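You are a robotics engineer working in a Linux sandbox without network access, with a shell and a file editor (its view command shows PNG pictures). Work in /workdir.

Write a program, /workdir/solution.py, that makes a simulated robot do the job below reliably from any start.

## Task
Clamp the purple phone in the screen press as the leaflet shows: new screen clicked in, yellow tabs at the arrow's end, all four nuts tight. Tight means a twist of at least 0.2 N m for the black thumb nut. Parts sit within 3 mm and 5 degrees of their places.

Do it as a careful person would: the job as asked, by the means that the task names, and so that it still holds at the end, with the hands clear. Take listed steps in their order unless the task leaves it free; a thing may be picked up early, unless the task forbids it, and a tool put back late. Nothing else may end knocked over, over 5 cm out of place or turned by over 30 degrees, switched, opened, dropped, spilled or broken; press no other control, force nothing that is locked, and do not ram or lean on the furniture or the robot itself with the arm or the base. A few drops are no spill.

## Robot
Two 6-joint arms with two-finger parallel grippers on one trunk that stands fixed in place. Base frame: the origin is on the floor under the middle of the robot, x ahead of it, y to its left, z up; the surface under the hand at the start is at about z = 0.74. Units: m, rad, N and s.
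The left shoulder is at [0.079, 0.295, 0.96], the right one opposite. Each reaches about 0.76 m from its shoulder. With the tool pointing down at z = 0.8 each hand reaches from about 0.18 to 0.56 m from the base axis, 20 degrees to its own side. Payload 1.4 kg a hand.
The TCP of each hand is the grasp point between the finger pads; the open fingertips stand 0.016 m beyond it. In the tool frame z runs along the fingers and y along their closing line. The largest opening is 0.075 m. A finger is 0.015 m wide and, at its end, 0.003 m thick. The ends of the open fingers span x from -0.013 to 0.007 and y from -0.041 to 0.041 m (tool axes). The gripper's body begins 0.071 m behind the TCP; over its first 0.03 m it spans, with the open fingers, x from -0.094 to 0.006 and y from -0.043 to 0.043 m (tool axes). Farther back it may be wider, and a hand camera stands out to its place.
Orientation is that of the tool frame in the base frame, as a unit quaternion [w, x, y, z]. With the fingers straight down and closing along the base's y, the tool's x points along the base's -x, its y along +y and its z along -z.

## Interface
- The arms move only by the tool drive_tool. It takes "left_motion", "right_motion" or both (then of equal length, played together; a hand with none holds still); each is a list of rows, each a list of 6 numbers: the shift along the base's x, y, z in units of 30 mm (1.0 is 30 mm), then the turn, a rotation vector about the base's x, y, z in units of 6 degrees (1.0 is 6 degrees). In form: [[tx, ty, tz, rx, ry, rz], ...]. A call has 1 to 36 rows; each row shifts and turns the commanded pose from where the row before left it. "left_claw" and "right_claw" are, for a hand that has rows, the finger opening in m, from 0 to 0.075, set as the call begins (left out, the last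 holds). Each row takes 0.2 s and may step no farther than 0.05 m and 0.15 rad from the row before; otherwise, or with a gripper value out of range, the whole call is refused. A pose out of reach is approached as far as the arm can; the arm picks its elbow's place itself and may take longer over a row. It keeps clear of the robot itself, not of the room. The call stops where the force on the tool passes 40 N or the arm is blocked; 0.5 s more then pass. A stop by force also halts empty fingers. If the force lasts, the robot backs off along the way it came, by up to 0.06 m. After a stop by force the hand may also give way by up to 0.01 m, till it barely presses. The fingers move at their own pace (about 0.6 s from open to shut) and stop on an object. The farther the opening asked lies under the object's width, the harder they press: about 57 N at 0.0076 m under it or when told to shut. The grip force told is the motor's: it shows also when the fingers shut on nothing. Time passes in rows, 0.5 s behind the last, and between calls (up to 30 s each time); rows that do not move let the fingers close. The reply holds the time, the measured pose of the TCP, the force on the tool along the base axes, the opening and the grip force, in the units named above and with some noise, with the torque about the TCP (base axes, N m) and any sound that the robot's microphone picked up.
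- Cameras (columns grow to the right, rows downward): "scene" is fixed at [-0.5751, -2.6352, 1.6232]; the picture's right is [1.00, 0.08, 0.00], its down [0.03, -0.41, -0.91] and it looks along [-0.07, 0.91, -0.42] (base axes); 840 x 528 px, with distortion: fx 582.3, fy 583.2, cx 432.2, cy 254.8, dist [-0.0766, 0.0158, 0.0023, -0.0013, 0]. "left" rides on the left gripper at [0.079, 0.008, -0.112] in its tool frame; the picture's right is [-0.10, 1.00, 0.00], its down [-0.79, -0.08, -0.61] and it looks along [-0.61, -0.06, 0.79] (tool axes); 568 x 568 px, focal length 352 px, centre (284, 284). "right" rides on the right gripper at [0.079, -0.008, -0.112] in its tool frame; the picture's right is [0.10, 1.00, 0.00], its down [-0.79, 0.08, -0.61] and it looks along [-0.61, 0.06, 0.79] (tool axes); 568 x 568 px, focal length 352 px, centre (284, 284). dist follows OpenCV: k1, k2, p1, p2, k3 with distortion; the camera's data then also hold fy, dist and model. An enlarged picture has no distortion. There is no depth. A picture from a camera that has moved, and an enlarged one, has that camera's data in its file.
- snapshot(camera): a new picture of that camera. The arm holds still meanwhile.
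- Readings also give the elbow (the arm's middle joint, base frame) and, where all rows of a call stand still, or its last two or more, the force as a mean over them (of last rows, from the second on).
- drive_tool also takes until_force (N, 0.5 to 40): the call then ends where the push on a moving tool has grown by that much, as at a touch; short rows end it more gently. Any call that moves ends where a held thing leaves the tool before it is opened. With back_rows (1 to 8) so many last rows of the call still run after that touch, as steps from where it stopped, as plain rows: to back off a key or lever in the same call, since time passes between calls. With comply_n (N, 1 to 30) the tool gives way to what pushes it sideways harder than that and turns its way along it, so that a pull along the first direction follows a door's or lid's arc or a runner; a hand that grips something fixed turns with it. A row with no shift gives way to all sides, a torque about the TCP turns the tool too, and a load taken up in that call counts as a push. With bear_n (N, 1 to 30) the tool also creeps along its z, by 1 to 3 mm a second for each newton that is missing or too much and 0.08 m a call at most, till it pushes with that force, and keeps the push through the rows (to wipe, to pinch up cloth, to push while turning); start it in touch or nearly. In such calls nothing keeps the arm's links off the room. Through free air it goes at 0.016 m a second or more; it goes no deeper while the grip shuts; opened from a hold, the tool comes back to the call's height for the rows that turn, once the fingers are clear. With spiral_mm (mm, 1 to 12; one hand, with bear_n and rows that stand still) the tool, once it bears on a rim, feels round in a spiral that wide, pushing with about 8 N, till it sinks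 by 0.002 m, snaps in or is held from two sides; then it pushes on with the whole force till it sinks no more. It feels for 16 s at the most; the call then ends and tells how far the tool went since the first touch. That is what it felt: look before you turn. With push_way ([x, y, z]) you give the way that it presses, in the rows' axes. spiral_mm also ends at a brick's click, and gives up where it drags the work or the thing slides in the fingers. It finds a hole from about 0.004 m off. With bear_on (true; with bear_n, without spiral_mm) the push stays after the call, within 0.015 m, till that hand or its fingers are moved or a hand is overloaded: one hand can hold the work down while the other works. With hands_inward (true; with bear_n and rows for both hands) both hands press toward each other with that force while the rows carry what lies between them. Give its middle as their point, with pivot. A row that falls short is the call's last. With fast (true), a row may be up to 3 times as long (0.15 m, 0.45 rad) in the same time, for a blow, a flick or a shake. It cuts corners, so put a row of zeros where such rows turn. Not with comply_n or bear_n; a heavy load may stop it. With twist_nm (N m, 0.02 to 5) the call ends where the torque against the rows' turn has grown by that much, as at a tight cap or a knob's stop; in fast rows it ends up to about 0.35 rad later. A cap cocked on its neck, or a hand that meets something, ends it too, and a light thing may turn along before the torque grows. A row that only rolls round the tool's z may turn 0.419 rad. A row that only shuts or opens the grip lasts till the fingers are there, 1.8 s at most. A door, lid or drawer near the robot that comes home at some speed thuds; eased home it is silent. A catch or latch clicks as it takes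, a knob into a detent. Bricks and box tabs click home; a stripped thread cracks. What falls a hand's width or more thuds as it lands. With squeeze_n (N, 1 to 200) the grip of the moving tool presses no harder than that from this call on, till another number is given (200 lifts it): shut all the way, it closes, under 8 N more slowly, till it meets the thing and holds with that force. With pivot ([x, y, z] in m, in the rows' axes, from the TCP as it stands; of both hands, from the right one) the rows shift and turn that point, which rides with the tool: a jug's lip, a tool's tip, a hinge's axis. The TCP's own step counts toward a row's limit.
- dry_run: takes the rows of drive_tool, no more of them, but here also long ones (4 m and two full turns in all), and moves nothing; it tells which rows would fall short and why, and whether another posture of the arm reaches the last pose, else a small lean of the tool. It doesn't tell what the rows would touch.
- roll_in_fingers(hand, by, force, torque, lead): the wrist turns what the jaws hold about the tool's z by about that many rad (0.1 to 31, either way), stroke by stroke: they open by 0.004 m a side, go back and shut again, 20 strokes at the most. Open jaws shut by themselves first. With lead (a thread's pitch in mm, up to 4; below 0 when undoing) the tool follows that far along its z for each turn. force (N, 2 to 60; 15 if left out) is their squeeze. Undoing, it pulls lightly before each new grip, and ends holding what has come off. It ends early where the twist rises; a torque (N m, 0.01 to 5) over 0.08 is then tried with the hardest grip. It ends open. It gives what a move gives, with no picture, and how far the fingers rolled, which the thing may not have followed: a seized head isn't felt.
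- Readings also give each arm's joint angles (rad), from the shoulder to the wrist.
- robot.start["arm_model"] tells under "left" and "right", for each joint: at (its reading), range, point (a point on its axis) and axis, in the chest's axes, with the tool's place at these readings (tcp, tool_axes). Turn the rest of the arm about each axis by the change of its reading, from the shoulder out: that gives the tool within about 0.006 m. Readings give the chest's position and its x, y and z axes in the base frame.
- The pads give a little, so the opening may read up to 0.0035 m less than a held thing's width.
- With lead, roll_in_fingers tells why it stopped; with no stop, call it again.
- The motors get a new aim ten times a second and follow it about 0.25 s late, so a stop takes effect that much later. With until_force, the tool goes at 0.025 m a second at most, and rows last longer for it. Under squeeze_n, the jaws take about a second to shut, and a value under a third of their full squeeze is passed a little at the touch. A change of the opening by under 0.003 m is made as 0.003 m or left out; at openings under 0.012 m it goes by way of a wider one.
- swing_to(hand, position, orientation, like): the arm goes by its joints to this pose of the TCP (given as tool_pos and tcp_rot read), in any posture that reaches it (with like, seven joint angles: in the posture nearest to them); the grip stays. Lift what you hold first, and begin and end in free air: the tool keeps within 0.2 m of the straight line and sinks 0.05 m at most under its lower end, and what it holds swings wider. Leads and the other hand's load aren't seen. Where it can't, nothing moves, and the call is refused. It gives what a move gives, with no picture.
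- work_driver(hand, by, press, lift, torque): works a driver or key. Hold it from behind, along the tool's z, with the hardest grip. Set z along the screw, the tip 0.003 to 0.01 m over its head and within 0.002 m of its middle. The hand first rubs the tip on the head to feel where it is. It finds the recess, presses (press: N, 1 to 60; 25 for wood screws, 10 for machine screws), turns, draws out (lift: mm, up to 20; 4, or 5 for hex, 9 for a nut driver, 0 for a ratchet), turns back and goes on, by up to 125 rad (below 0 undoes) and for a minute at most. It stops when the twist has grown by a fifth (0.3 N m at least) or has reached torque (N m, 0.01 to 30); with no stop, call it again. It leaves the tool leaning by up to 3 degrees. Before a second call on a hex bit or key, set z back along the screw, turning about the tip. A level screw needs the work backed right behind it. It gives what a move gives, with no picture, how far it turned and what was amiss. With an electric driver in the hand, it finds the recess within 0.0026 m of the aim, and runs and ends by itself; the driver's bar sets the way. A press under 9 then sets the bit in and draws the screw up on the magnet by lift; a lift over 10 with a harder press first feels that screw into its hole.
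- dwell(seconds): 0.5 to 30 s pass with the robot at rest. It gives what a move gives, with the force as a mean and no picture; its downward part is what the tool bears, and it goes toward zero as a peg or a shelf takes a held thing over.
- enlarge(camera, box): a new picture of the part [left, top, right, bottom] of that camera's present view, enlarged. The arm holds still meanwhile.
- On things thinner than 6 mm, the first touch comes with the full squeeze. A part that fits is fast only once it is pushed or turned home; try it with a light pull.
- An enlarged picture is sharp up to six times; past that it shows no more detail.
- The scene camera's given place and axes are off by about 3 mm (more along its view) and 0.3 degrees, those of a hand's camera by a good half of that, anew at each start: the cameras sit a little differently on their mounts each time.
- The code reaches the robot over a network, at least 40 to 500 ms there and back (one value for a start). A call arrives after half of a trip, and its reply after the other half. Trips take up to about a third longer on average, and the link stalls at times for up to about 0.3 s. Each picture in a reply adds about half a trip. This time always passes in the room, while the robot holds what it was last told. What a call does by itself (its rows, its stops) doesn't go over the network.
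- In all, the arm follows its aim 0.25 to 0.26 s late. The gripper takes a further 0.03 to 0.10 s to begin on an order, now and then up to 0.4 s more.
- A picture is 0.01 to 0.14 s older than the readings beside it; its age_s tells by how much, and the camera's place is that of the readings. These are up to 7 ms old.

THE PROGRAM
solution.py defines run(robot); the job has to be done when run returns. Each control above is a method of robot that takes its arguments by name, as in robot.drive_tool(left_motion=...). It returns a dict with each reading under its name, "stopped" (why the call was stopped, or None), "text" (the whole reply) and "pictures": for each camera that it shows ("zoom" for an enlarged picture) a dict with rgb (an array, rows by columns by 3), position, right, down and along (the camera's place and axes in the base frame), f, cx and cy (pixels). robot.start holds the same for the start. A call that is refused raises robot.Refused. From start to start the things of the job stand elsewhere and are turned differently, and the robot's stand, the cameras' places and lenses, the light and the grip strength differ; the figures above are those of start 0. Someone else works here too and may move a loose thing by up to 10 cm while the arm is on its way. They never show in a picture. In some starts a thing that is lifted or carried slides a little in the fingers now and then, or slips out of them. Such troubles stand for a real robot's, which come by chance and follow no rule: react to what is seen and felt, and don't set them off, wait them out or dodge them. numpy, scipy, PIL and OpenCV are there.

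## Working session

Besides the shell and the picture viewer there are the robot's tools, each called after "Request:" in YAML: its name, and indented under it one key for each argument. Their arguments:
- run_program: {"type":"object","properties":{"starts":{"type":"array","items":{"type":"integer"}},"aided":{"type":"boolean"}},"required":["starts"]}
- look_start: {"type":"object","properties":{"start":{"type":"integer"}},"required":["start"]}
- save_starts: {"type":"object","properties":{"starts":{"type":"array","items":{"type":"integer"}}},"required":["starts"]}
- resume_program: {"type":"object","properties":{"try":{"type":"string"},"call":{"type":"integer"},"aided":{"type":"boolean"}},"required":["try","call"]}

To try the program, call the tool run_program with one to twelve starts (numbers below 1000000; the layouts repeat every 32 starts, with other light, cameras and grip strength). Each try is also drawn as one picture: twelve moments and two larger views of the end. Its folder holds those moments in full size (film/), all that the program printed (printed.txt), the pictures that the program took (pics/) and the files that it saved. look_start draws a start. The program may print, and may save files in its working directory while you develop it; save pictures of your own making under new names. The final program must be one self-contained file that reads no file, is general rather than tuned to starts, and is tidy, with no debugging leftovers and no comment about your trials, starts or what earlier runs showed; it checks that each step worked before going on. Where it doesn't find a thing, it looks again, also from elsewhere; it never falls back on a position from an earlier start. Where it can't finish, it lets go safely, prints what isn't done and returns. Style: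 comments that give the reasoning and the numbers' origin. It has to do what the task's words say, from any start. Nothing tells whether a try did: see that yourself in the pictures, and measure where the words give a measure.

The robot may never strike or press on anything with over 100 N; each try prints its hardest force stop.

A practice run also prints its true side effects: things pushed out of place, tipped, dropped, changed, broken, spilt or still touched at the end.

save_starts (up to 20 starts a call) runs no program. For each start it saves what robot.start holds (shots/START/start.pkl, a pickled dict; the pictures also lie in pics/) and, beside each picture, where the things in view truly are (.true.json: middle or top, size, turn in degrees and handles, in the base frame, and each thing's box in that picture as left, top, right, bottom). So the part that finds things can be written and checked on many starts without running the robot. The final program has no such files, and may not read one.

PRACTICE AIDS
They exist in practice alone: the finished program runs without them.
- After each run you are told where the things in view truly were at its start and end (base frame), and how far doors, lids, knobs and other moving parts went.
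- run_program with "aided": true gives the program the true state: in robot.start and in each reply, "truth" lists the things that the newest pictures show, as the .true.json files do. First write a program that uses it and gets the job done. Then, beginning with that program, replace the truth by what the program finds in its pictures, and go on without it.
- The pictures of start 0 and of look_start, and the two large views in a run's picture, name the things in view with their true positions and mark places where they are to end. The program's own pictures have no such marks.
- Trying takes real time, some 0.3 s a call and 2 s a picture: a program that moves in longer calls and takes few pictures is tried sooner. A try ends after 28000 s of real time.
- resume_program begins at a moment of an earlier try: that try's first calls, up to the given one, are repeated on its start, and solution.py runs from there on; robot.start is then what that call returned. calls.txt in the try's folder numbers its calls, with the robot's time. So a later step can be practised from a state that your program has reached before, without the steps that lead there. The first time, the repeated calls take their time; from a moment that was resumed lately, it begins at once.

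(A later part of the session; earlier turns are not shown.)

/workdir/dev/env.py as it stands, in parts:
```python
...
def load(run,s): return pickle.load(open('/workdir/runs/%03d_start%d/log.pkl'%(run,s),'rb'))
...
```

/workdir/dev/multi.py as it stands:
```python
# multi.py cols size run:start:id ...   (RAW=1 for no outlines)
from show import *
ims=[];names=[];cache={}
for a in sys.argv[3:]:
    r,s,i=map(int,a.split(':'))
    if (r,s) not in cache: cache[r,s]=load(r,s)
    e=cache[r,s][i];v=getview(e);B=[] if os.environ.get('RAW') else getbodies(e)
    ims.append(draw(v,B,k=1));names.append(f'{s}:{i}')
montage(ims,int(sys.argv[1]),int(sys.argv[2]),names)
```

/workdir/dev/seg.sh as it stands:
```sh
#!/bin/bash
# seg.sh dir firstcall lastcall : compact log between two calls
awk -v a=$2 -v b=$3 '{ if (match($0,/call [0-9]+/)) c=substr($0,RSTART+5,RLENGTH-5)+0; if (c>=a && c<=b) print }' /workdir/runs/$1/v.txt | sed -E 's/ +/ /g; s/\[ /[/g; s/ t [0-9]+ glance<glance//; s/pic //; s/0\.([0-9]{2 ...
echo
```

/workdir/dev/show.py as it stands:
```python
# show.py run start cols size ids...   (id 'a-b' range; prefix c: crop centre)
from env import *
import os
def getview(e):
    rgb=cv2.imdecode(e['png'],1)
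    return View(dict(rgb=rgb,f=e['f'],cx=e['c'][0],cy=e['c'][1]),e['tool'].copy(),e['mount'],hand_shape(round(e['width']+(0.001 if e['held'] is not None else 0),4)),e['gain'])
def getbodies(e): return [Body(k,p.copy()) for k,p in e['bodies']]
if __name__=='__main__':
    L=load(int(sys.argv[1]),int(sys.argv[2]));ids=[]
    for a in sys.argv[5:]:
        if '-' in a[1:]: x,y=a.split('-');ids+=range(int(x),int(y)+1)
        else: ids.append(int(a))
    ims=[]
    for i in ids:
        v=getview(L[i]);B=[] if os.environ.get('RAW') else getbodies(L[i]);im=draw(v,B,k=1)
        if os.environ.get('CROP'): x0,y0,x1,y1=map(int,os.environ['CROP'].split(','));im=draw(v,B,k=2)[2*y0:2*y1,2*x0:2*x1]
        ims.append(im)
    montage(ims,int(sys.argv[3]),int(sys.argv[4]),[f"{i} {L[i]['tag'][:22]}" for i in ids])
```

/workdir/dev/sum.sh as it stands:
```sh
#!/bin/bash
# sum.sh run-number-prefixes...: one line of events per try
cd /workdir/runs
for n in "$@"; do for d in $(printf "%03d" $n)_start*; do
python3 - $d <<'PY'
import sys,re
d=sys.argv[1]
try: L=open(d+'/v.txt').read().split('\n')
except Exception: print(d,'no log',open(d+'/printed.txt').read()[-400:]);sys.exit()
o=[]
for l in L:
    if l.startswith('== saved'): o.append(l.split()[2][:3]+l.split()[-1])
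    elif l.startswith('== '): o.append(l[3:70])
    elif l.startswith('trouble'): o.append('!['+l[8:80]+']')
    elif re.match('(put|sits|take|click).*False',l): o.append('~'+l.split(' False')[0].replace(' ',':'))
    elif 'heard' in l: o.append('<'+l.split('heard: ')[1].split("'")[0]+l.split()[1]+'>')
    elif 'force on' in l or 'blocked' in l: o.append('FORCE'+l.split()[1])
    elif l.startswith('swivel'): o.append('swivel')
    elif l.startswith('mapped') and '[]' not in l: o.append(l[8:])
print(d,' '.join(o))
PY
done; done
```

Request:
run_program:
  starts: [21,26,29,30,15,8,2,7,23,25]

```text
start 21: the program ran to its end; ended at 3332 s after 1408 calls; force stops 0; side effects: none; picture: runs/043_start21/film.png
truly, at the start (base frame, m): screen press base middle [0.556, 0.233, 0.775], turned 107.0 degrees; purple phone middle [0.457, 0.514, 0.756], turned -84.0 degrees; yellow cushion pad middle [0.635, 0.534, 0.756], turned -84.0 degrees; pressure plate middle [0.648, -0.044, 0.757], turned -88.0 degrees; blue end stop middle [0.415, 0.259, 0.753], turned -106.0 degrees; red clamp bar middle [0.573, -0.046, 0.757], turned -88.0 degrees; blue end stop middle [0.412, 0.141, 0.753], turned -77.0 degrees; red clamp bar middle [0.518, -0.048, 0.757], turned -88.0 degrees; new black screen middle [0.546, 0.524, 0.753], turned -84.0 degrees; black thumb nut middle [0.383, 0.073, 0.748], turned -146.0 degrees; black thumb nut middle [0.436, 0.044, 0.753], turned 126.0 degrees; black thumb nut middle [0.459, -0.078, 0.753], turned -88.0 degrees; black thumb nut middle [0.428, -0.15, 0.753], turned 117.0 degrees; screw stand middle [0.638, -0.49, 0.746], turned -90.0 degrees; yellow rear shell middle [0.558, -0.69, 0.771], turned -90.0 degrees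; clamp rest middle [0.558, -0.047, 0.746], turned -88.0 degrees
truly, at the end (base frame, m): screen press base middle [0.556, 0.233, 0.775], turned 107.0 degrees; purple phone middle [0.556, 0.233, 0.766], turned 107.0 degrees; yellow cushion pad middle [0.557, 0.235, 0.774], turned 107.0 degrees; pressure plate middle [0.557, 0.233, 0.783], turned 107.0 degrees; blue end stop middle [0.576, 0.167, 0.769], turned -74.0 degrees; red clamp bar middle [0.546, 0.267, 0.793], turned 16.0 degrees; blue end stop middle [0.537, 0.299, 0.769], turned 107.0 degrees; red clamp bar middle [0.567, 0.198, 0.793], turned 16.0 degrees; new black screen middle [0.556, 0.233, 0.769], turned 106.0 degrees; black thumb nut middle [0.59, 0.281, 0.806], turned -45.0 degrees; black thumb nut middle [0.61, 0.212, 0.806], turned -37.0 degrees; black thumb nut middle [0.522, 0.186, 0.806], turned -82.0 degrees; black thumb nut middle [0.502, 0.255, 0.806], turned 88.0 degrees; phone rest middle [0.546, 0.524, 0.746], turned -84.0 degrees; yellow rear shell middle [0.558, -0.69, 0.771], turned -90.0 degrees; screw stand middle [0.638, -0.49, 0.746], turned -90.0 degrees

start 26: the program ran to its end; ended at 3354 s after 1497 calls; force stops 0; side effects: none; picture: runs/043_start26/film.png
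truly, at the start (base frame, m): screen press base middle [0.555, 0.104, 0.775], turned -98.0 degrees; purple phone middle [0.453, 0.394, 0.756], turned -80.0 degrees; yellow cushion pad middle [0.63, 0.427, 0.756], turned -80.0 degrees; pressure plate middle [0.643, -0.13, 0.757], turned -90.0 degrees; blue end stop middle [0.417, 0.15, 0.753], turned -156.0 degrees; red clamp bar middle [0.568, -0.13, 0.757], turned -90.0 degrees; blue end stop middle [0.426, 0.05, 0.753], turned -151.0 degrees; red clamp bar middle [0.513, -0.13, 0.757], turned -90.0 degrees; new black screen middle [0.541, 0.41, 0.753], turned -80.0 degrees; black thumb nut middle [0.377, -0.03, 0.748], turned -26.0 degrees; black thumb nut middle [0.421, -0.132, 0.753], turned 9.0 degrees; black thumb nut middle [0.374, -0.194, 0.748], turned -99.0 degrees; black thumb nut middle [0.51, -0.286, 0.748], turned 75.0 degrees; clamp rest middle [0.553, -0.13, 0.746], turned -90.0 degrees; phone rest middle [0.541, 0.41, 0.746], turned -80.0 degrees
truly, at the end (base frame, m): screen press base middle [0.554, 0.104, 0.775], turned -98.0 degrees; yellow cushion pad middle [0.555, 0.104, 0.774], turned 82.0 degrees; pressure plate middle [0.556, 0.104, 0.783], turned -98.0 degrees; blue end stop middle [0.545, 0.036, 0.769], turned -99.0 degrees; red clamp bar middle [0.559, 0.139, 0.793], turned -8.0 degrees; red clamp bar middle [0.549, 0.069, 0.793], turned 172.0 degrees; black thumb nut middle [0.605, 0.133, 0.807], turned -62.0 degrees; black thumb nut middle [0.595, 0.062, 0.807], turned -96.0 degrees; black thumb nut middle [0.514, 0.146, 0.807], turned 147.0 degrees; black thumb nut middle [0.504, 0.075, 0.807], turned 18.0 degrees; phone rest middle [0.542, 0.41, 0.746], turned -80.0 degrees

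start 29: the program ran to its end; ended at 226 s after 135 calls; force stops 0; side effects: none; picture: runs/043_start29/film.png
truly, at the start (base frame, m): screen press base middle [0.563, 0.185, 0.775], turned -3.0 degrees; purple phone middle [0.46, 0.544, 0.756], turned -97.0 degrees; yellow cushion pad middle [0.639, 0.523, 0.756], turned -97.0 degrees; pressure plate middle [0.661, -0.025, 0.757], turned -94.0 degrees; blue end stop middle [0.46, 0.316, 0.753], turned -11.0 degrees; red clamp bar middle [0.587, -0.02, 0.757], turned -94.0 degrees; blue end stop middle [0.4, 0.218, 0.753], turned -5.0 degrees; red clamp bar middle [0.532, -0.016, 0.757], turned -94.0 degrees; new black screen middle [0.55, 0.534, 0.753], turned -97.0 degrees; black thumb nut middle [0.549, 0.078, 0.753], turned 15.0 degrees; black thumb nut middle [0.462, 0.055, 0.753], turned -104.0 degrees; black thumb nut middle [0.384, -0.023, 0.748], turned 157.0 degrees; black thumb nut middle [0.46, -0.183, 0.748], turned -175.0 degrees; clamp rest middle [0.572, -0.019, 0.746], turned -94.0 degrees; phone rest middle [0.55, 0.534, 0.746], turned -97.0 degrees
truly, at the end (base frame, m): screen press base middle [0.563, 0.185, 0.775], turned -3.0 degrees; purple phone middle [0.46, 0.544, 0.756], turned -97.0 degrees; yellow cushion pad middle [0.639, 0.523, 0.756], turned -97.0 degrees; pressure plate middle [0.661, -0.025, 0.757], turned -94.0 degrees; blue end stop middle [0.46, 0.316, 0.753], turned -11.0 degrees; red clamp bar middle [0.587, -0.02, 0.757], turned -94.0 degrees; blue end stop middle [0.4, 0.218, 0.753], turned -5.0 degrees; red clamp bar middle [0.532, -0.016, 0.757], turned -94.0 degrees; new black screen middle [0.55, 0.534, 0.753], turned -97.0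 degrees; black thumb nut middle [0.549, 0.078, 0.753], turned 15.0 degrees; black thumb nut middle [0.462, 0.055, 0.753], turned -104.0 degrees; black thumb nut middle [0.384, -0.023, 0.748], turned 157.0 degrees; black thumb nut middle [0.46, -0.183, 0.748], turned -175.0 degrees; phone rest middle [0.55, 0.534, 0.746], turned -97.0 degrees; knurled thumb screw middle [0.558, -0.635, 0.783], turned -90.0 degrees; screw stand middle [0.638, -0.49, 0.746], turned -90.0 degrees

start 30: the program ran to its end; ended at 297 s after 118 calls; force stops 0; side effects: none; picture: runs/043_start30/film.png
truly, at the start (base frame, m): screen press base middle [0.6, 0.057, 0.775], turned -4.0 degrees; purple phone middle [0.466, 0.343, 0.756], turned -83.0 degrees; yellow cushion pad middle [0.644, 0.365, 0.756], turned -83.0 degrees; pressure plate middle [0.658, -0.21, 0.757], turned -95.0 degrees; blue end stop middle [0.449, 0.16, 0.753], turned 170.0 degrees; red clamp bar middle [0.583, -0.204, 0.757], turned -95.0 degrees; blue end stop middle [0.413, 0.04, 0.753], turned -55.0 degrees; red clamp bar middle [0.528, -0.199, 0.757], turned -95.0 degrees; new black screen middle [0.555, 0.354, 0.753], turned -83.0 degrees; black thumb nut middle [0.385, -0.034, 0.748], turned -6.0 degrees; black thumb nut middle [0.451, -0.029, 0.748], turned -21.0 degrees; black thumb nut middle [0.384, -0.146, 0.748], turned -37.0 degrees; black thumb nut middle [0.529, -0.292, 0.753], turned 51.0 degrees; clamp rest middle [0.568, -0.202, 0.746], turned -95.0 degrees; phone rest middle [0.555, 0.354, 0.746], turned -83.0 degrees
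truly, at the end (base frame, m): screen press base middle [0.599, 0.058, 0.775], turned -5.0 degrees; purple phone middle [0.466, 0.343, 0.756], turned -83.0 degrees; yellow cushion pad middle [0.644, 0.365, 0.756], turned -83.0 degrees; pressure plate middle [0.658, -0.21, 0.757], turned -95.0 degrees; blue end stop middle [0.449, 0.16, 0.753], turned 170.0 degrees; red clamp bar middle [0.583, -0.204, 0.757], turned -95.0 degrees; blue end stop middle [0.413, 0.04, 0.753], turned -55.0 degrees; red clamp bar middle [0.528, -0.199, 0.757], turned -95.0 degrees; new black screen middle [0.555, 0.354, 0.753], turned -83.0 degrees; black thumb nut middle [0.385, -0.034, 0.748], turned -6.0 degrees; black thumb nut middle [0.451, -0.029, 0.748], turned -21.0 degrees; black thumb nut middle [0.384, -0.146, 0.748], turned -37.0 degrees; black thumb nut middle [0.529, -0.292, 0.753], turned 51.0 degrees; phone rest middle [0.555, 0.354, 0.746], turned -83.0 degrees; clamp rest middle [0.568, -0.202, 0.746], turned -95.0 degrees

start 15: the program ran to its end; ended at 2614 s after 1158 calls; force stops 0; side effects: none; picture: runs/043_start15/film.png
truly, at the start (base frame, m): screen press base middle [0.46, 0.249, 0.775], turned -66.0 degrees; purple phone middle [0.308, 0.509, 0.756], turned -91.0 degrees; yellow cushion pad middle [0.488, 0.507, 0.756], turned -91.0 degrees; pressure plate middle [0.491, -0.032, 0.757], turned -92.0 degrees; blue end stop middle [0.326, 0.273, 0.753], turned -3.0 degrees; red clamp bar middle [0.416, -0.029, 0.757], turned -92.0 degrees; blue end stop middle [0.287, 0.152, 0.753], turned -26.0 degrees; red clamp bar middle [0.361, -0.027, 0.757], turned -92.0 degrees; new black screen middle [0.398, 0.508, 0.753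], turned -91.0 degrees; black thumb nut middle [0.222, 0.024, 0.748], turned 151.0 degrees; black thumb nut middle [0.211, -0.052, 0.748], turned -128.0 degrees; black thumb nut middle [0.269, -0.062, 0.753], turned 28.0 degrees; black thumb nut middle [0.308, -0.209, 0.748], turned 66.0 degrees; clamp rest middle [0.401, -0.028, 0.746], turned -92.0 degrees; leaflet middle [0.698, 0.226, 0.873], turned -91.0 degrees; phone rest middle [0.398, 0.508, 0.746], turned -91.0 degrees
truly, at the end (base frame, m): screen press base middle [0.461, 0.249, 0.775], turned -66.0 degrees; purple phone middle [0.46, 0.248, 0.766], turned -66.0 degrees; yellow cushion pad middle [0.461, 0.248, 0.774], turned 114.0 degrees; pressure plate middle [0.461, 0.249, 0.783], turned -65.0 degrees; blue end stop middle [0.489, 0.187, 0.769], turned -66.0 degrees; red clamp bar middle [0.476, 0.217, 0.793], turned 24.0 degrees; blue end stop middle [0.432, 0.312, 0.769], turned 114.0 degrees; red clamp bar middle [0.445, 0.282, 0.793], turned 24.0 degrees; black thumb nut middle [0.517, 0.235, 0.807], turned 160.0 degrees; black thumb nut middle [0.433, 0.198, 0.807], turned -124.0 degrees; black thumb nut middle [0.488, 0.301, 0.807], turned -116.0 degrees; black thumb nut middle [0.404, 0.263, 0.807], turned 15.0 degrees; phone rest middle [0.398, 0.508, 0.746], turned -91.0 degrees; screw stand middle [0.488, -0.49, 0.746], turned -90.0 degrees; yellow rear shell middle [0.408, -0.69, 0.771], turned -90.0 degrees; rugged cellphone middle [0.408, -0.69, 0.766], turned -90.0 degrees

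start 8: the program ran to its end; ended at 3018 s after 1233 calls; force stops 0; side effects: none; picture: runs/043_start8/film.png
truly, at the start (base frame, m): screen press base middle [0.412, 0.246, 0.775], turned -167.0 degrees; purple phone middle [0.316, 0.505, 0.756], turned -84.0 degrees; yellow cushion pad middle [0.495, 0.524, 0.756], turned -84.0 degrees; pressure plate middle [0.509, 0.008, 0.757], turned -89.0 degrees; blue end stop middle [0.243, 0.321, 0.753], turned 92.0 degrees; red clamp bar middle [0.434, 0.007, 0.757], turned -89.0 degrees; blue end stop middle [0.242, 0.184, 0.753], turned -114.0 degrees; red clamp bar middle [0.379, 0.006, 0.757], turned -89.0 degrees; new black screen middle [0.406, 0.515, 0.753], turned -84.0 degrees; black thumb nut middle [0.232, 0.115, 0.748], turned 180.0 degrees; black thumb nut middle [0.267, 0.075, 0.753], turned 99.0 degrees; black thumb nut middle [0.365, -0.154, 0.748], turned 11.0 degrees; screw stand middle [0.488, -0.49, 0.746], turned -90.0 degrees; knurled thumb screw middle [0.408, -0.635, 0.783], turned -90.0 degrees; clamp rest middle [0.419, 0.006, 0.746], turned -89.0 degrees; phone rest middle [0.406, 0.515, 0.746], turned -84.0 degrees
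truly, at the end (base frame, m): screen press base middle [0.413, 0.246, 0.775], turned -167.0 degrees; purple phone middle [0.413, 0.246, 0.766], turned -167.0 degrees; pressure plate middle [0.414, 0.245, 0.783], turned 13.0 degrees; blue end stop middle [0.346, 0.23, 0.769], turned -167.0 degrees; red clamp bar middle [0.448, 0.254, 0.793], turned 103.0 degrees; blue end stop middle [0.48, 0.261, 0.769], turned 13.0 degrees; red clamp bar middle [0.378, 0.237, 0.793], turned 103.0 degrees; black thumb nut middle [0.458, 0.209, 0.806], turned -59.0 degrees; black thumb nut middle [0.437, 0.299, 0.806], turned 30.0 degrees; black thumb nut middle [0.367, 0.282, 0.806], turned 38.0 degrees; phone rest middle [0.406, 0.514, 0.746], turned -84.0 degrees; knurled thumb screw middle [0.408, -0.635, 0.783], turned -90.0 degrees; screw stand middle [0.488, -0.49, 0.746], turned -90.0 degrees; yellow rear shell middle [0.408, -0.69, 0.771], turned -90.0 degrees; rugged cellphone middle [0.408, -0.69, 0.766], turned -90.0 degrees; knurled thumb screw middle [0.408, -0.745, 0.783], turned -90.0 degrees

start 2: the program ran to its end; ended at 367 s after 180 calls; force stops 1, the hardest at 106 N; side effects: none; picture: runs/043_start2/film.png
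truly, at the start (base frame, m): screen press base middle [0.49, 0.186, 0.775], turned 114.0 degrees; purple phone middle [0.386, 0.473, 0.756], turned -89.0 degrees; yellow cushion pad middle [0.566, 0.475, 0.756], turned -89.0 degrees; pressure plate middle [0.538, -0.13, 0.757], turned -104.0 degrees; blue end stop middle [0.331, 0.291, 0.753], turned 73.0 degrees; red clamp bar middle [0.465, -0.111, 0.757], turned -104.0 degrees; blue end stop middle [0.342, 0.103, 0.753], turned 52.0 degrees; red clamp bar middle [0.412, -0.098, 0.757], turned -104.0 degrees; new black screen middle [0.476, 0.474, 0.753], turned -89.0 degrees; black thumb nut middle [0.32, -0.017, 0.751], turned -86.0 degrees; black thumb nut middle [0.349, -0.069, 0.753], turned 171.0 degrees; black thumb nut middle [0.347, -0.11, 0.753], turned -104.0 degrees; black thumb nut middle [0.256, -0.152, 0.748], turned 59.0 degrees; clamp rest middle [0.451, -0.107, 0.746], turned -104.0 degrees; phone rest middle [0.476, 0.474, 0.746], turned -89.0 degrees
truly, at the end (base frame, m): screen press base middle [0.49, 0.186, 0.775], turned 114.0 degrees; purple phone middle [0.386, 0.473, 0.756], turned -89.0 degrees; yellow cushion pad middle [0.566, 0.475, 0.756], turned -89.0 degrees; pressure plate middle [0.538, -0.13, 0.757], turned -104.0 degrees; blue end stop middle [0.331, 0.291, 0.753], turned 73.0 degrees; red clamp bar middle [0.465, -0.111, 0.757], turned -104.0 degrees; blue end stop middle [0.569, 0.07, 0.753], turned 124.0 degrees; red clamp bar middle [0.412, -0.098, 0.757], turned -104.0 degrees; new black screen middle [0.476, 0.474, 0.753], turned -89.0 degrees; black thumb nut middle [0.32, -0.017, 0.751], turned -86.0 degrees; black thumb nut middle [0.349, -0.069, 0.753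], turned 171.0 degrees; black thumb nut middle [0.347, -0.11, 0.753], turned -104.0 degrees; black thumb nut middle [0.256, -0.152, 0.748], turned 59.0 degrees; leaflet middle [0.776, 0.167, 0.873], turned -85.0 degrees; clamp rest middle [0.451, -0.107, 0.746], turned -104.0 degrees; phone rest middle [0.476, 0.474, 0.746], turned -89.0 degrees

start 7: the program ran to its end; ended at 604 s after 237 calls; force stops 0; side effects: none; picture: runs/043_start7/film.png
truly, at the start (base frame, m): screen press base middle [0.563, 0.097, 0.775], turned -77.0 degrees; purple phone middle [0.405, 0.348, 0.756], turned -69.0 degrees; yellow cushion pad middle [0.573, 0.413, 0.756], turned -69.0 degrees; pressure plate middle [0.593, -0.18, 0.757], turned -90.0 degrees; blue end stop middle [0.414, 0.12, 0.753], turned 48.0 degrees; red clamp bar middle [0.518, -0.18, 0.757], turned -90.0 degrees; blue end stop middle [0.386, 0.012, 0.753], turned -14.0 degrees; red clamp bar middle [0.463, -0.18, 0.757], turned -90.0 degrees; new black screen middle [0.489, 0.38, 0.753], turned -69.0 degrees; black thumb nut middle [0.32, -0.1, 0.748], turned -151.0 degrees; black thumb nut middle [0.331, -0.157, 0.748], turned 20.0 degrees; black thumb nut middle [0.332, -0.218, 0.748], turned -26.0 degrees; black thumb nut middle [0.522, -0.317, 0.748], turned 151.0 degrees; clamp rest middle [0.503, -0.18, 0.746], turned -90.0 degrees; phone rest middle [0.489, 0.38, 0.746], turned -69.0 degrees
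truly, at the end (base frame, m): screen press base middle [0.563, 0.097, 0.775], turned -77.0 degrees; purple phone middle [0.564, 0.098, 0.766], turned -77.0 degrees; yellow cushion pad middle [0.573, 0.413, 0.756], turned -69.0 degrees; pressure plate middle [0.593, -0.18, 0.757], turned -90.0 degrees; blue end stop middle [0.548, 0.164, 0.769], turned 104.0 degrees; red clamp bar middle [0.518, -0.18, 0.757], turned -90.0 degrees; blue end stop middle [0.579, 0.031, 0.769], turned -79.0 degrees; red clamp bar middle [0.463, -0.18, 0.757], turned -90.0 degrees; new black screen middle [0.564, 0.098, 0.771], turned -77.0 degrees; black thumb nut middle [0.332, -0.218, 0.748], turned -26.0 degrees; black thumb nut middle [0.522, -0.317, 0.748], turned 151.0 degrees; phone rest middle [0.489, 0.38, 0.746], turned -69.0 degrees; clamp rest middle [0.503, -0.18, 0.746], turned -90.0 degrees; screw stand middle [0.588, -0.64, 0.746], turned -90.0 degrees

start 23: the program ran to its end; ended at 440 s after 196 calls; force stops 0; side effects: none; picture: runs/043_start23/film.png
truly, at the start (base frame, m): screen press base middle [0.544, 0.088, 0.775], turned -8.0 degrees; purple phone middle [0.411, 0.328, 0.756], turned -70.0 degrees; yellow cushion pad middle [0.58, 0.389, 0.756], turned -70.0 degrees; pressure plate middle [0.596, -0.238, 0.757], turned -95.0 degrees; blue end stop middle [0.348, 0.133, 0.753], turned -105.0 degrees; red clamp bar middle [0.522, -0.231, 0.757], turned -95.0 degrees; blue end stop middle [0.383, 0.02, 0.753], turned 19.0 degrees; red clamp bar middle [0.467, -0.226, 0.757], turned -95.0 degrees; new black screen middle [0.496, 0.358, 0.753], turned -70.0 degrees; black thumb nut middle [0.593, -0.025, 0.748], turned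 77.0 degrees; black thumb nut middle [0.399, -0.176, 0.753], turned 38.0 degrees; black thumb nut middle [0.405, -0.248, 0.753], turned -95.0 degrees; black thumb nut middle [0.537, -0.36, 0.753], turned -179.0 degrees; clamp rest middle [0.507, -0.23, 0.746], turned -95.0 degrees; phone rest middle [0.496, 0.358, 0.746], turned -70.0 degrees
truly, at the end (base frame, m): screen press base middle [0.544, 0.088, 0.775], turned -8.0 degrees; purple phone middle [0.545, 0.089, 0.766], turned -8.0 degrees; yellow cushion pad middle [0.58, 0.389, 0.756], turned -70.0 degrees; pressure plate middle [0.596, -0.238, 0.757], turned -95.0 degrees; blue end stop middle [0.476, 0.098, 0.769], turned 173.0 degrees; red clamp bar middle [0.522, -0.231, 0.757], turned -95.0 degrees; blue end stop middle [0.613, 0.079, 0.769], turned -8.0 degrees; red clamp bar middle [0.467, -0.226, 0.757], turned -95.0 degrees; new black screen middle [0.546, 0.089, 0.771], turned -8.0 degrees; black thumb nut middle [0.593, -0.025, 0.748], turned 77.0 degrees; black thumb nut middle [0.399, -0.176, 0.753], turned 38.0 degrees; black thumb nut middle [0.405, -0.248, 0.753], turned -95.0 degrees; black thumb nut middle [0.537, -0.36, 0.753], turned -179.0 degrees; phone rest middle [0.496, 0.358, 0.746], turned -70.0 degrees; clamp rest middle [0.507, -0.23, 0.746], turned -95.0 degrees; screw stand middle [0.588, -0.64, 0.746], turned -90.0 degrees

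start 25: the program ran to its end; ended at 666 s after 276 calls; force stops 0; side effects: none; picture: runs/043_start25/film.png
truly, at the start (base frame, m): screen press base middle [0.563, 0.297, 0.775], turned 78.0 degrees; purple phone middle [0.409, 0.562, 0.756], turned -89.0 degrees; yellow cushion pad middle [0.589, 0.564, 0.756], turned -89.0 degrees; pressure plate middle [0.602, 0.028, 0.757], turned -88.0 degrees; blue end stop middle [0.358, 0.375, 0.753], turned -100.0 degrees; red clamp bar middle [0.527, 0.026, 0.757], turned -88.0 degrees; blue end stop middle [0.337, 0.129, 0.753], turned -10.0 degrees; red clamp bar middle [0.472, 0.024, 0.757], turned -88.0 degrees; new black screen middle [0.499, 0.563, 0.753], turned -89.0 degrees; black thumb nut middle [0.432, 0.065, 0.753], turned -71.0 degrees; black thumb nut middle [0.386, 0.034, 0.753], turned 99.0 degrees; black thumb nut middle [0.321, -0.114, 0.748], turned -40.0 degrees; black thumb nut middle [0.519, -0.11, 0.748], turned -175.0 degrees; clamp rest middle [0.512, 0.026, 0.746], turned -88.0 degrees; phone rest middle [0.499, 0.563, 0.746], turned -89.0 degrees
truly, at the end (base frame, m): screen press base middle [0.563, 0.297, 0.775], turned 78.0 degrees; purple phone middle [0.564, 0.297, 0.766], turned 78.0 degrees; pressure plate middle [0.602, 0.028, 0.757], turned -88.0 degrees; blue end stop middle [0.578, 0.364, 0.769], turned 79.0 degrees; red clamp bar middle [0.527, 0.026, 0.757], turned -88.0 degrees; blue end stop middle [0.548, 0.23, 0.769], turned -104.0 degrees; red clamp bar middle [0.472, 0.024, 0.757], turned -88.0 degrees; new black screen middle [0.565, 0.295, 0.771], turned 77.0 degrees; black thumb nut middle [0.432, 0.065, 0.753], turned -71.0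 degrees; black thumb nut middle [0.386, 0.034, 0.753], turned 99.0 degrees; black thumb nut middle [0.321, -0.114, 0.748], turned -40.0 degrees; black thumb nut middle [0.519, -0.11, 0.748], turned -175.0 degrees; knurled thumb screw middle [0.508, -0.585, 0.783], turned -90.0 degrees; phone rest middle [0.499, 0.563, 0.746], turned -89.0 degrees; yellow rear shell middle [0.508, -0.64, 0.771], turned -90.0 degrees; rugged cellphone middle [0.508, -0.64, 0.766], turned -90.0 degrees
```

```bash
cd /workdir/dev; ./sum.sh 43 | cut -c1-700
```

```text
043_start15 sur38 bas38 sto109 pho133 scr159 <snap169> cli171 pad197 pla225 ![260 lost sight of the bar] ![279 lost sight of the bar] bar315 nut432 <pop729> <snap758> <pop759> <snap768> <pop769> <snap847> <pop848> <snap888> <pop889> <snap939> <pop940> <snap961> <pop962> <snap983> <pop995> <snap996> <pop1059> <snap1060> <pop1080> <snap1089> <pop1090> ~click <snap1098> <pop1109> <snap1110> tig1155 DONE 1155 1622
043_start2 sur37 bas37 FORCE72 FORCE75 ~sits:stop ![78 lost sight of the stop] ![176 cannot find: stop] FAILED in stop 176 lambda: w.install(name))()
043_start21 sur37 bas37 sto91 pho114 scr136 <snap143> cli145 swivel pad187 ![202 lost sight of the plate] pla271 bar357 ~take:nut nut511 <pop1048> <snap1049> <pop1114> <snap1115> <pop1135> <snap1136> <pop1282> <snap1284> <pop1286> <snap1288> <pop1401> <snap1403> tig1405 DONE 1405 1938
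043_start23 sur38 bas38 sto93 pho118 scr142 ~click ~click ~click ![191 the screen would not click in] FAILED in click 191 Traceback (most recent call last):
043_start25 missing ['pad'] sur37 bas37 sto127 pho151 ~sits:screen ![229 lost sight of the screen] ~sits:screen ![250 lost sight of the screen] ![258 the screen is out of reach] ![260 the screen is out of reach] ![262 the screen is out of reach] ![264 the screen is out of reach] ![266 the screen is out of reach] ![268 the screen is out of reach] ![270 the screen is out of reach] ![272 the screen would not go onto its place (the screen is out of reach)] FAILED in screen 272 ighten}.get(name, lambda: w.install(name))()
043_start26 sur36 bas36 sto93 pho119 scr146 <snap155> cli157 swivel pad195 ![215 lost sight of the plate] pla249 ![276 lost sight of the bar] bar338 ~take:nut nut453 <pop748> <snap749> <pop754> <snap888> <pop889> <snap913> <pop914> <snap928> <pop929> <snap991> <pop993> <snap1045> <pop1046> <snap1063> <pop1065> <snap1082> <pop1083> <snap1125> <pop1127> <snap1146> <pop1148> <snap1230> <pop1250> <snap1253> <pop1272> <snap1275> <pop1276> <snap1277> <pop1293> <snap1303> <pop1304> <snap1317> <pop1366> <snap1367> <pop1393> <snap1407> tig1494 DONE 1494 2047
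043_start29 sur37 ![61 the left arm was stopped: stopped in row 2 (left hand): the held thin] ![84 the left arm was stopped: stopped in row 2 (left hand): the held thin] ![107 the left arm was stopped: stopped in row 2 (left hand): the held thi] ![129 the left arm was stopped: stopped in row 3 (left hand): the held thi] ![131 the base would not come within reach (the left arm was stopped: stop] FAILED in base 131 Traceback (most recent call last):
043_start30 sur37 ![57 the left arm was stopped: stopped in row 3 (left hand): the held thin] ![74 the left arm was stopped: stopped in row 3 (left hand): the held thin] ![92 the left arm was stopped: stopped in row 3 (left hand): the held thin] ![112 the left arm was stopped: stopped in row 2 (left hand): the held thi] ![114 the base would not come within reach (the left arm was stopped: stop] FAILED in base 114 Traceback (most recent call last):
043_start7 sur37 bas37 sto110 pho136 scr185 ~click ~click ~click ![232 the screen would not click in] FAILED in click 232 Traceback (most recent call last):
043_start8 sur39 bas39 ![72 lost sight of the stop] sto105 pho133 scr168 <snap175> cli176 pad201 pla223 bar279 ~take:nut nut452 <pop912> <snap913> tig1230 DONE 1230 1977
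```

```bash
cd /workdir/dev; echo == 2; ./seg.sh 043_start2 37 90 420; echo == 29; ./seg.sh 043_start29 37 62 600 | cut -c1-600; grep -m1 "stopped in row" ../runs/043_start29/v.txt; grep -m2 "trouble" ../runs/043_start29/v.txt
```

```text
== 2
 [15 call 37 t 50 calibrate_mount<survey_pictures]; mapped, missing []; searched; == saved survey at call 37; seat cost [474.5 196.4] 115 0.0; == saved base at call 37; misfit stop [240.7 -15.9] [-175.8 -24.8 -15.9 -0. -0. 117.7]; plan stop left 1.5 yaw 180 pitch -0 lean 0 tip [-4.8 0. 11. ] to [503.9 134.6 756.1]
[16 call 41]; tool [-0.3 0.7 -1.4 0.2 0.2 -0. ] stop:1.00 base:.98; settle left [-0.3 0.6 -0.2 -0.1 -0. 0.1] F [-3.1 1.9 1.7]
[17 call 43]; tool [0.4 -0.5 -0.2 0. -0. -0.1] stop:1.00 base:.96; settle left [-0.6 -0.1 -0.1 -0.1 -0.1 -0.2] F [-0.9 0.9 -0.2]; grip left 0.0 -> 0.0679 27.1 F [2.9 -2. 0.2]
[18 call 48]; tool [-1.1 0.5 -0.9 0.1 0.2 -0. ] base:.91 held .98 [0.8 -0.1 -1.2 -0. 0.1 -0.1]; take stop True
[19 call 52]; caught up base [4.5 -2.4 0. -0. 0. 0.1]; tool [-0.8 0.4 -1.9 0.3 0.2 -0. ] base:.91 held .95 [-0.7 0. 2.6 -0.1 -2.7 -0.1]; settle left [-0.6 0.5 -1.1 0. 0.3 0.1] F [7.3 -4. -0.4]
[20 call 60]; tool [-1.3 0.5 -1.2 0.2 0.2 0. ] base:.89 held .96 [-0. -0. -0. -0. 0. 0.]; misfit stop [4.6 -1.6] [-3.7 2.6 -2.3 0.5 1.1 0.2]; settle left [0.5 -0.2 0.2 -0.1 -0. -0. ] F [-7. 3.7 -1. ]
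[21 call 67]; tool [-0.1 0. 0.3 0. -0. 0. ] base:.91 held .99 [-0. -0. -0. -0. 0. -0.]; misfit stop [0.1 0.5] [0.1 0.1 0.5 -0.1 -0.1 -0. ]; bear 3 {} z 795.7 F [-7.3 3.7 2.4] t 139
[22 call 69]; tool [0.2 -0. 1.3 -0. -0.1 0. ] base:.92 held .99 [-0. -0. -0. -0. 0. 0.]; misfit stop [2.7 12.3] [-1.5 2.1 11.9 0.1 -0.6 0.1]; bear 4 {} z 796.4 F [2.7 -1.9 6.9] t 143
[23 call 71]; tool [-0. -0.2 0.6 0. -0.1 -0. ] base:.93 held .99 [-0. -0. -0. -0. 0. 0.]; misfit stop [2.8 12.4] [-1.5 2.2 12. 0.1 -0.6 -0. ]; call 72 drive_tool  in row 3 (left hand): the force on the tool passed its limit at 106 N (the reading []; bear 5 {'spiral_mm': 4} z 769.8 F [-29.5 12.6 13.1] t 158
[24 call 73]; caught up base [7.1 -2.7 0. -0. -0. 0.1]; tool [2.3 -1.2 4.4 -0.3 -0.7 0. ] base:.76 held .03 [0. 0. 0. 0. 0. 0.]; misfit stop [7.8 -7.3] [2.2 6.1 -10. 3.7 -2.1 -2. ]; put True; grip left 0.075 -> 0.0751 0.1 F [-5.3 2.7 -4.5]; call 75 drive_tool  in row 7 (left hand): the arm was blocked; the commanded pose is now the measured []
[25 call 76]; tool [0. 0. 0. 0. 0. 0.] ; sits stop False 0.0; misfit stop [7.8 -7.3] [2.2 6.1 -10. 3.7 -2.1 -2. ]; plan stop left 2.9 yaw 180 pitch 10 lean 0 tip [-4.8 0. 11.9] to [519.9 127.4 756. ]; call 77 drive_tool stopped ['left hand out of reach, approached as far as the arm can: row 1 (row 1: joint 3, 4 at its end (1 is at the shoulder); short by 0.006 m and 0.052 rad)']
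[26 call 78]; tool [0. 0. 0. 0. 0. 0.] ; trouble 78 lost sight of the stop; grip left 0.075 -> 0.0751 0.0 F [-5. 2.5 -2.8]; call 80 drive_tool stopped ['left hand out of reach, approached as far as the arm can: row 3 (row 3: joint 3, 4 at its end (1 is at the shoulder); short by 0.006 m and 0.017 rad)']; call 81 drive_tool stopped ['left hand out of reach, approached as far as the arm can: row 2 (row 2: joint 3, 4 at
[27 call 83 t 169 pictures_round<find_again]; call 84 drive_tool stopped ['left hand out of reach, approached as far as the arm can: row 1 (row 1: joint 3, 4 at its end (1 is at the shoulder); short by .01 m and .07 rad)']; call 85 drive_tool stopped ['left hand out of reach, approached as far as the arm can: row 1 (row 1: joint 3, 4 at its end (1 is at the shoulder); short by 0.017 m and 0.087 rad)']
[28 call 86 t 171 pictures_round<find_again]; call 87 drive_tool stopped ['left hand out of reach, approached as far as the arm can: row 1 (row 1: joint 3, 4 at its end (1 is at the shoulder); short by 0.023 m and 0.035 rad)']
[29 call 88 t 172 pictures_round<find_again]; call 89 drive_tool stopped ['left hand out of reach, approached as far as the arm can: row 1 (row 1: joint 3, 4 at its end (1 is at the shoulder); short by 0.029 m and 0.105 rad)']
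[30 call 90 t 181 survey_pictures<search]; 

== 29
 [15 call 37 t 51 survey_pictures<survey]; mapped, missing []; searched; == saved survey at call 37; seat cost [562.5 178.3] -3 11.1; seat cost [568.5 200.4] -27 6.5; seat cost [566.1 195.1] -21 20; seat cost [564.4 189.6] -15 20; seat cost [563.1 184. ] -9 20; seat cost [562.5 178.3] -3 11.1; seat cost [562.5 172.5] 3 6.0; seat cost [563.1 166.8] 9 4.1; seat cost [564.3 161.2] 15 4.1; seat cost [553.5 201.2] -27 4.1; seat cost [551.2 195.9] -21 6.1; seat cost [548.2 184.8] -9 8.1; seat cost [547.5 179.1] -3 5.6; seat cost [547.5 173.3] 3 4.1; seat cost [548.1 167.6] 9 4.1; seat cost [549.3 16
[16 call 42]; tool [0.4 1.3 0.9 -0.1 -0.1 0.2] stop:.92 base:.98 bar:1.00 bar:1.00 stop:.92; grip left 0.059 -> 0.0589 0.1 F [-1. 0. 0.7]; settle left [0.7 0.2 6.5 -0.1 -0.2 -0.4] F [4.2 -0.7 10.9]; grip left 0.0 -> 0.0455 50.2 F [5.1 -1.1 6.2]; call 61 drive_tool  in row 2 (left hand): the held thing left the tool; the commanded pose is now the []; trouble 61 the left arm was stopped: stopped in row 2 (left hand): the held thing left the tool; the commanded pose is now the measured one; grip left .01 -> 0.0099 0.0 F [-0.9 -0.4 0. ]; seat cost [562.5 178.6] -3 10.9; seat cost [568.5 200.6] -27

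  call 61 drive_tool stopped stopped in row 2 (left hand): the held thing left the tool; the commanded pose is now the  []
trouble 61 the left arm was stopped: stopped in row 2 (left hand): the held thing left the tool; the commanded pose is now the measured one
trouble 84 the left arm was stopped: stopped in row 2 (left hand): the held thing left the tool; the commanded pose is now the measured one
```

```bash
cd /workdir/dev; grep -E "^ ?(70|71|72|73|75)[ :.]" ../runs/043_start2/calls.txt | cut -c1-500; python3 - <<'E'
from show import *
L=load(43,2)
for i in (21,22,23,24,25):
    r=L[i]['reply'];print(i,r['left_joint angles'],r['left_tool_pos'],r['left_grip_width'],r['left_force'],r['left_elbow'])
print(L[24]['reply']['text'][:900])
E
python3 multi.py 4 400 43:2:21 43:2:23 43:2:24 43:2:25
```

```text
70 142.9 s drive_tool
71 142.9 s snapshot
72 158.1 s drive_tool
73 158.2 s snapshot
75 162.5 s drive_tool
21 [0.449, 1.223, 0.0, 0.607, 1.25, 1.574, -0.674] [0.5239, 0.1082, 0.8033] 0.0679 [-7.0, 3.7, -1.0] [0.302, 0.1842, 1.0501]
22 [0.447, 1.223, 0.0, 0.628, 1.236, 1.578, -0.675] [0.5225, 0.1101, 0.7983] 0.0679 [-7.3, 3.7, 2.4] [0.302, 0.1842, 1.0501]
23 [0.447, 1.223, 0.0, 0.63, 1.234, 1.578, -0.675] [0.5226, 0.1106, 0.7981] 0.0679 [2.7, -1.9, 6.9] [0.302, 0.1842, 1.0501]
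24 [0.463, 1.459, 0.0, 0.274, 1.375, 1.648, -0.689] [0.5328, 0.1095, 0.771] 0.0679 [-29.5, 12.6, 13.1] [0.3129, 0.174, 0.99]
25 [0.463, 1.491, 0.0, 0.012, 1.536, 1.649, -0.689] [0.5383, 0.1075, 0.8175] 0.0751 [-5.8, 2.5, -3.0] [0.3129, 0.1739, 0.9808]
time_s: 158.1
left_tool_pos: [0.5328, 0.1095, 0.771]
left_tcp_rot: [0.013, 0.544, 0.838, 0.04]
left_force: [-29.5, 12.6, 13.1]
left_mean force: [-0.09, -0.7, 7.17]
left_ft_torque: [-1.46, -1.49, -0.25]
left_grip_width: 0.0679
left_finger_force: 30.5
left_joint angles: [0.463, 1.459, 0.0, 0.274, 1.375, 1.648, -0.689]
left_elbow: [0.3129, 0.174, 0.99]
right_tool_pos: [0.2707, -0.4359, 0.9782]
right_tcp_rot: [0.054, 0.217, 0.975, -0.012]
right_force: [0.2, -0.6, 0.7]
right_mean force: [0.13, -0.16, -0.05]
right_ft_torque: [0.01, 0.01, 0.0]
right_grip_width: 0.0751
right_finger_force: 0.1
right_joint angles: [-0.56, -0.017, 0.0, 1.836, 1.213, 1.557, -0.122]
right_elbow: [0.0731, -0.3081, 1.2241]
left joints allow a turn about the tool's z of: [1.396, 0.0]
the left tool went since the first touch: [0.0027, 0.0021, -0.022]
chest position: [-0.0006, 0.0003, 0.9601]
chest axes: [[1.0, 0.0, 0.000
```

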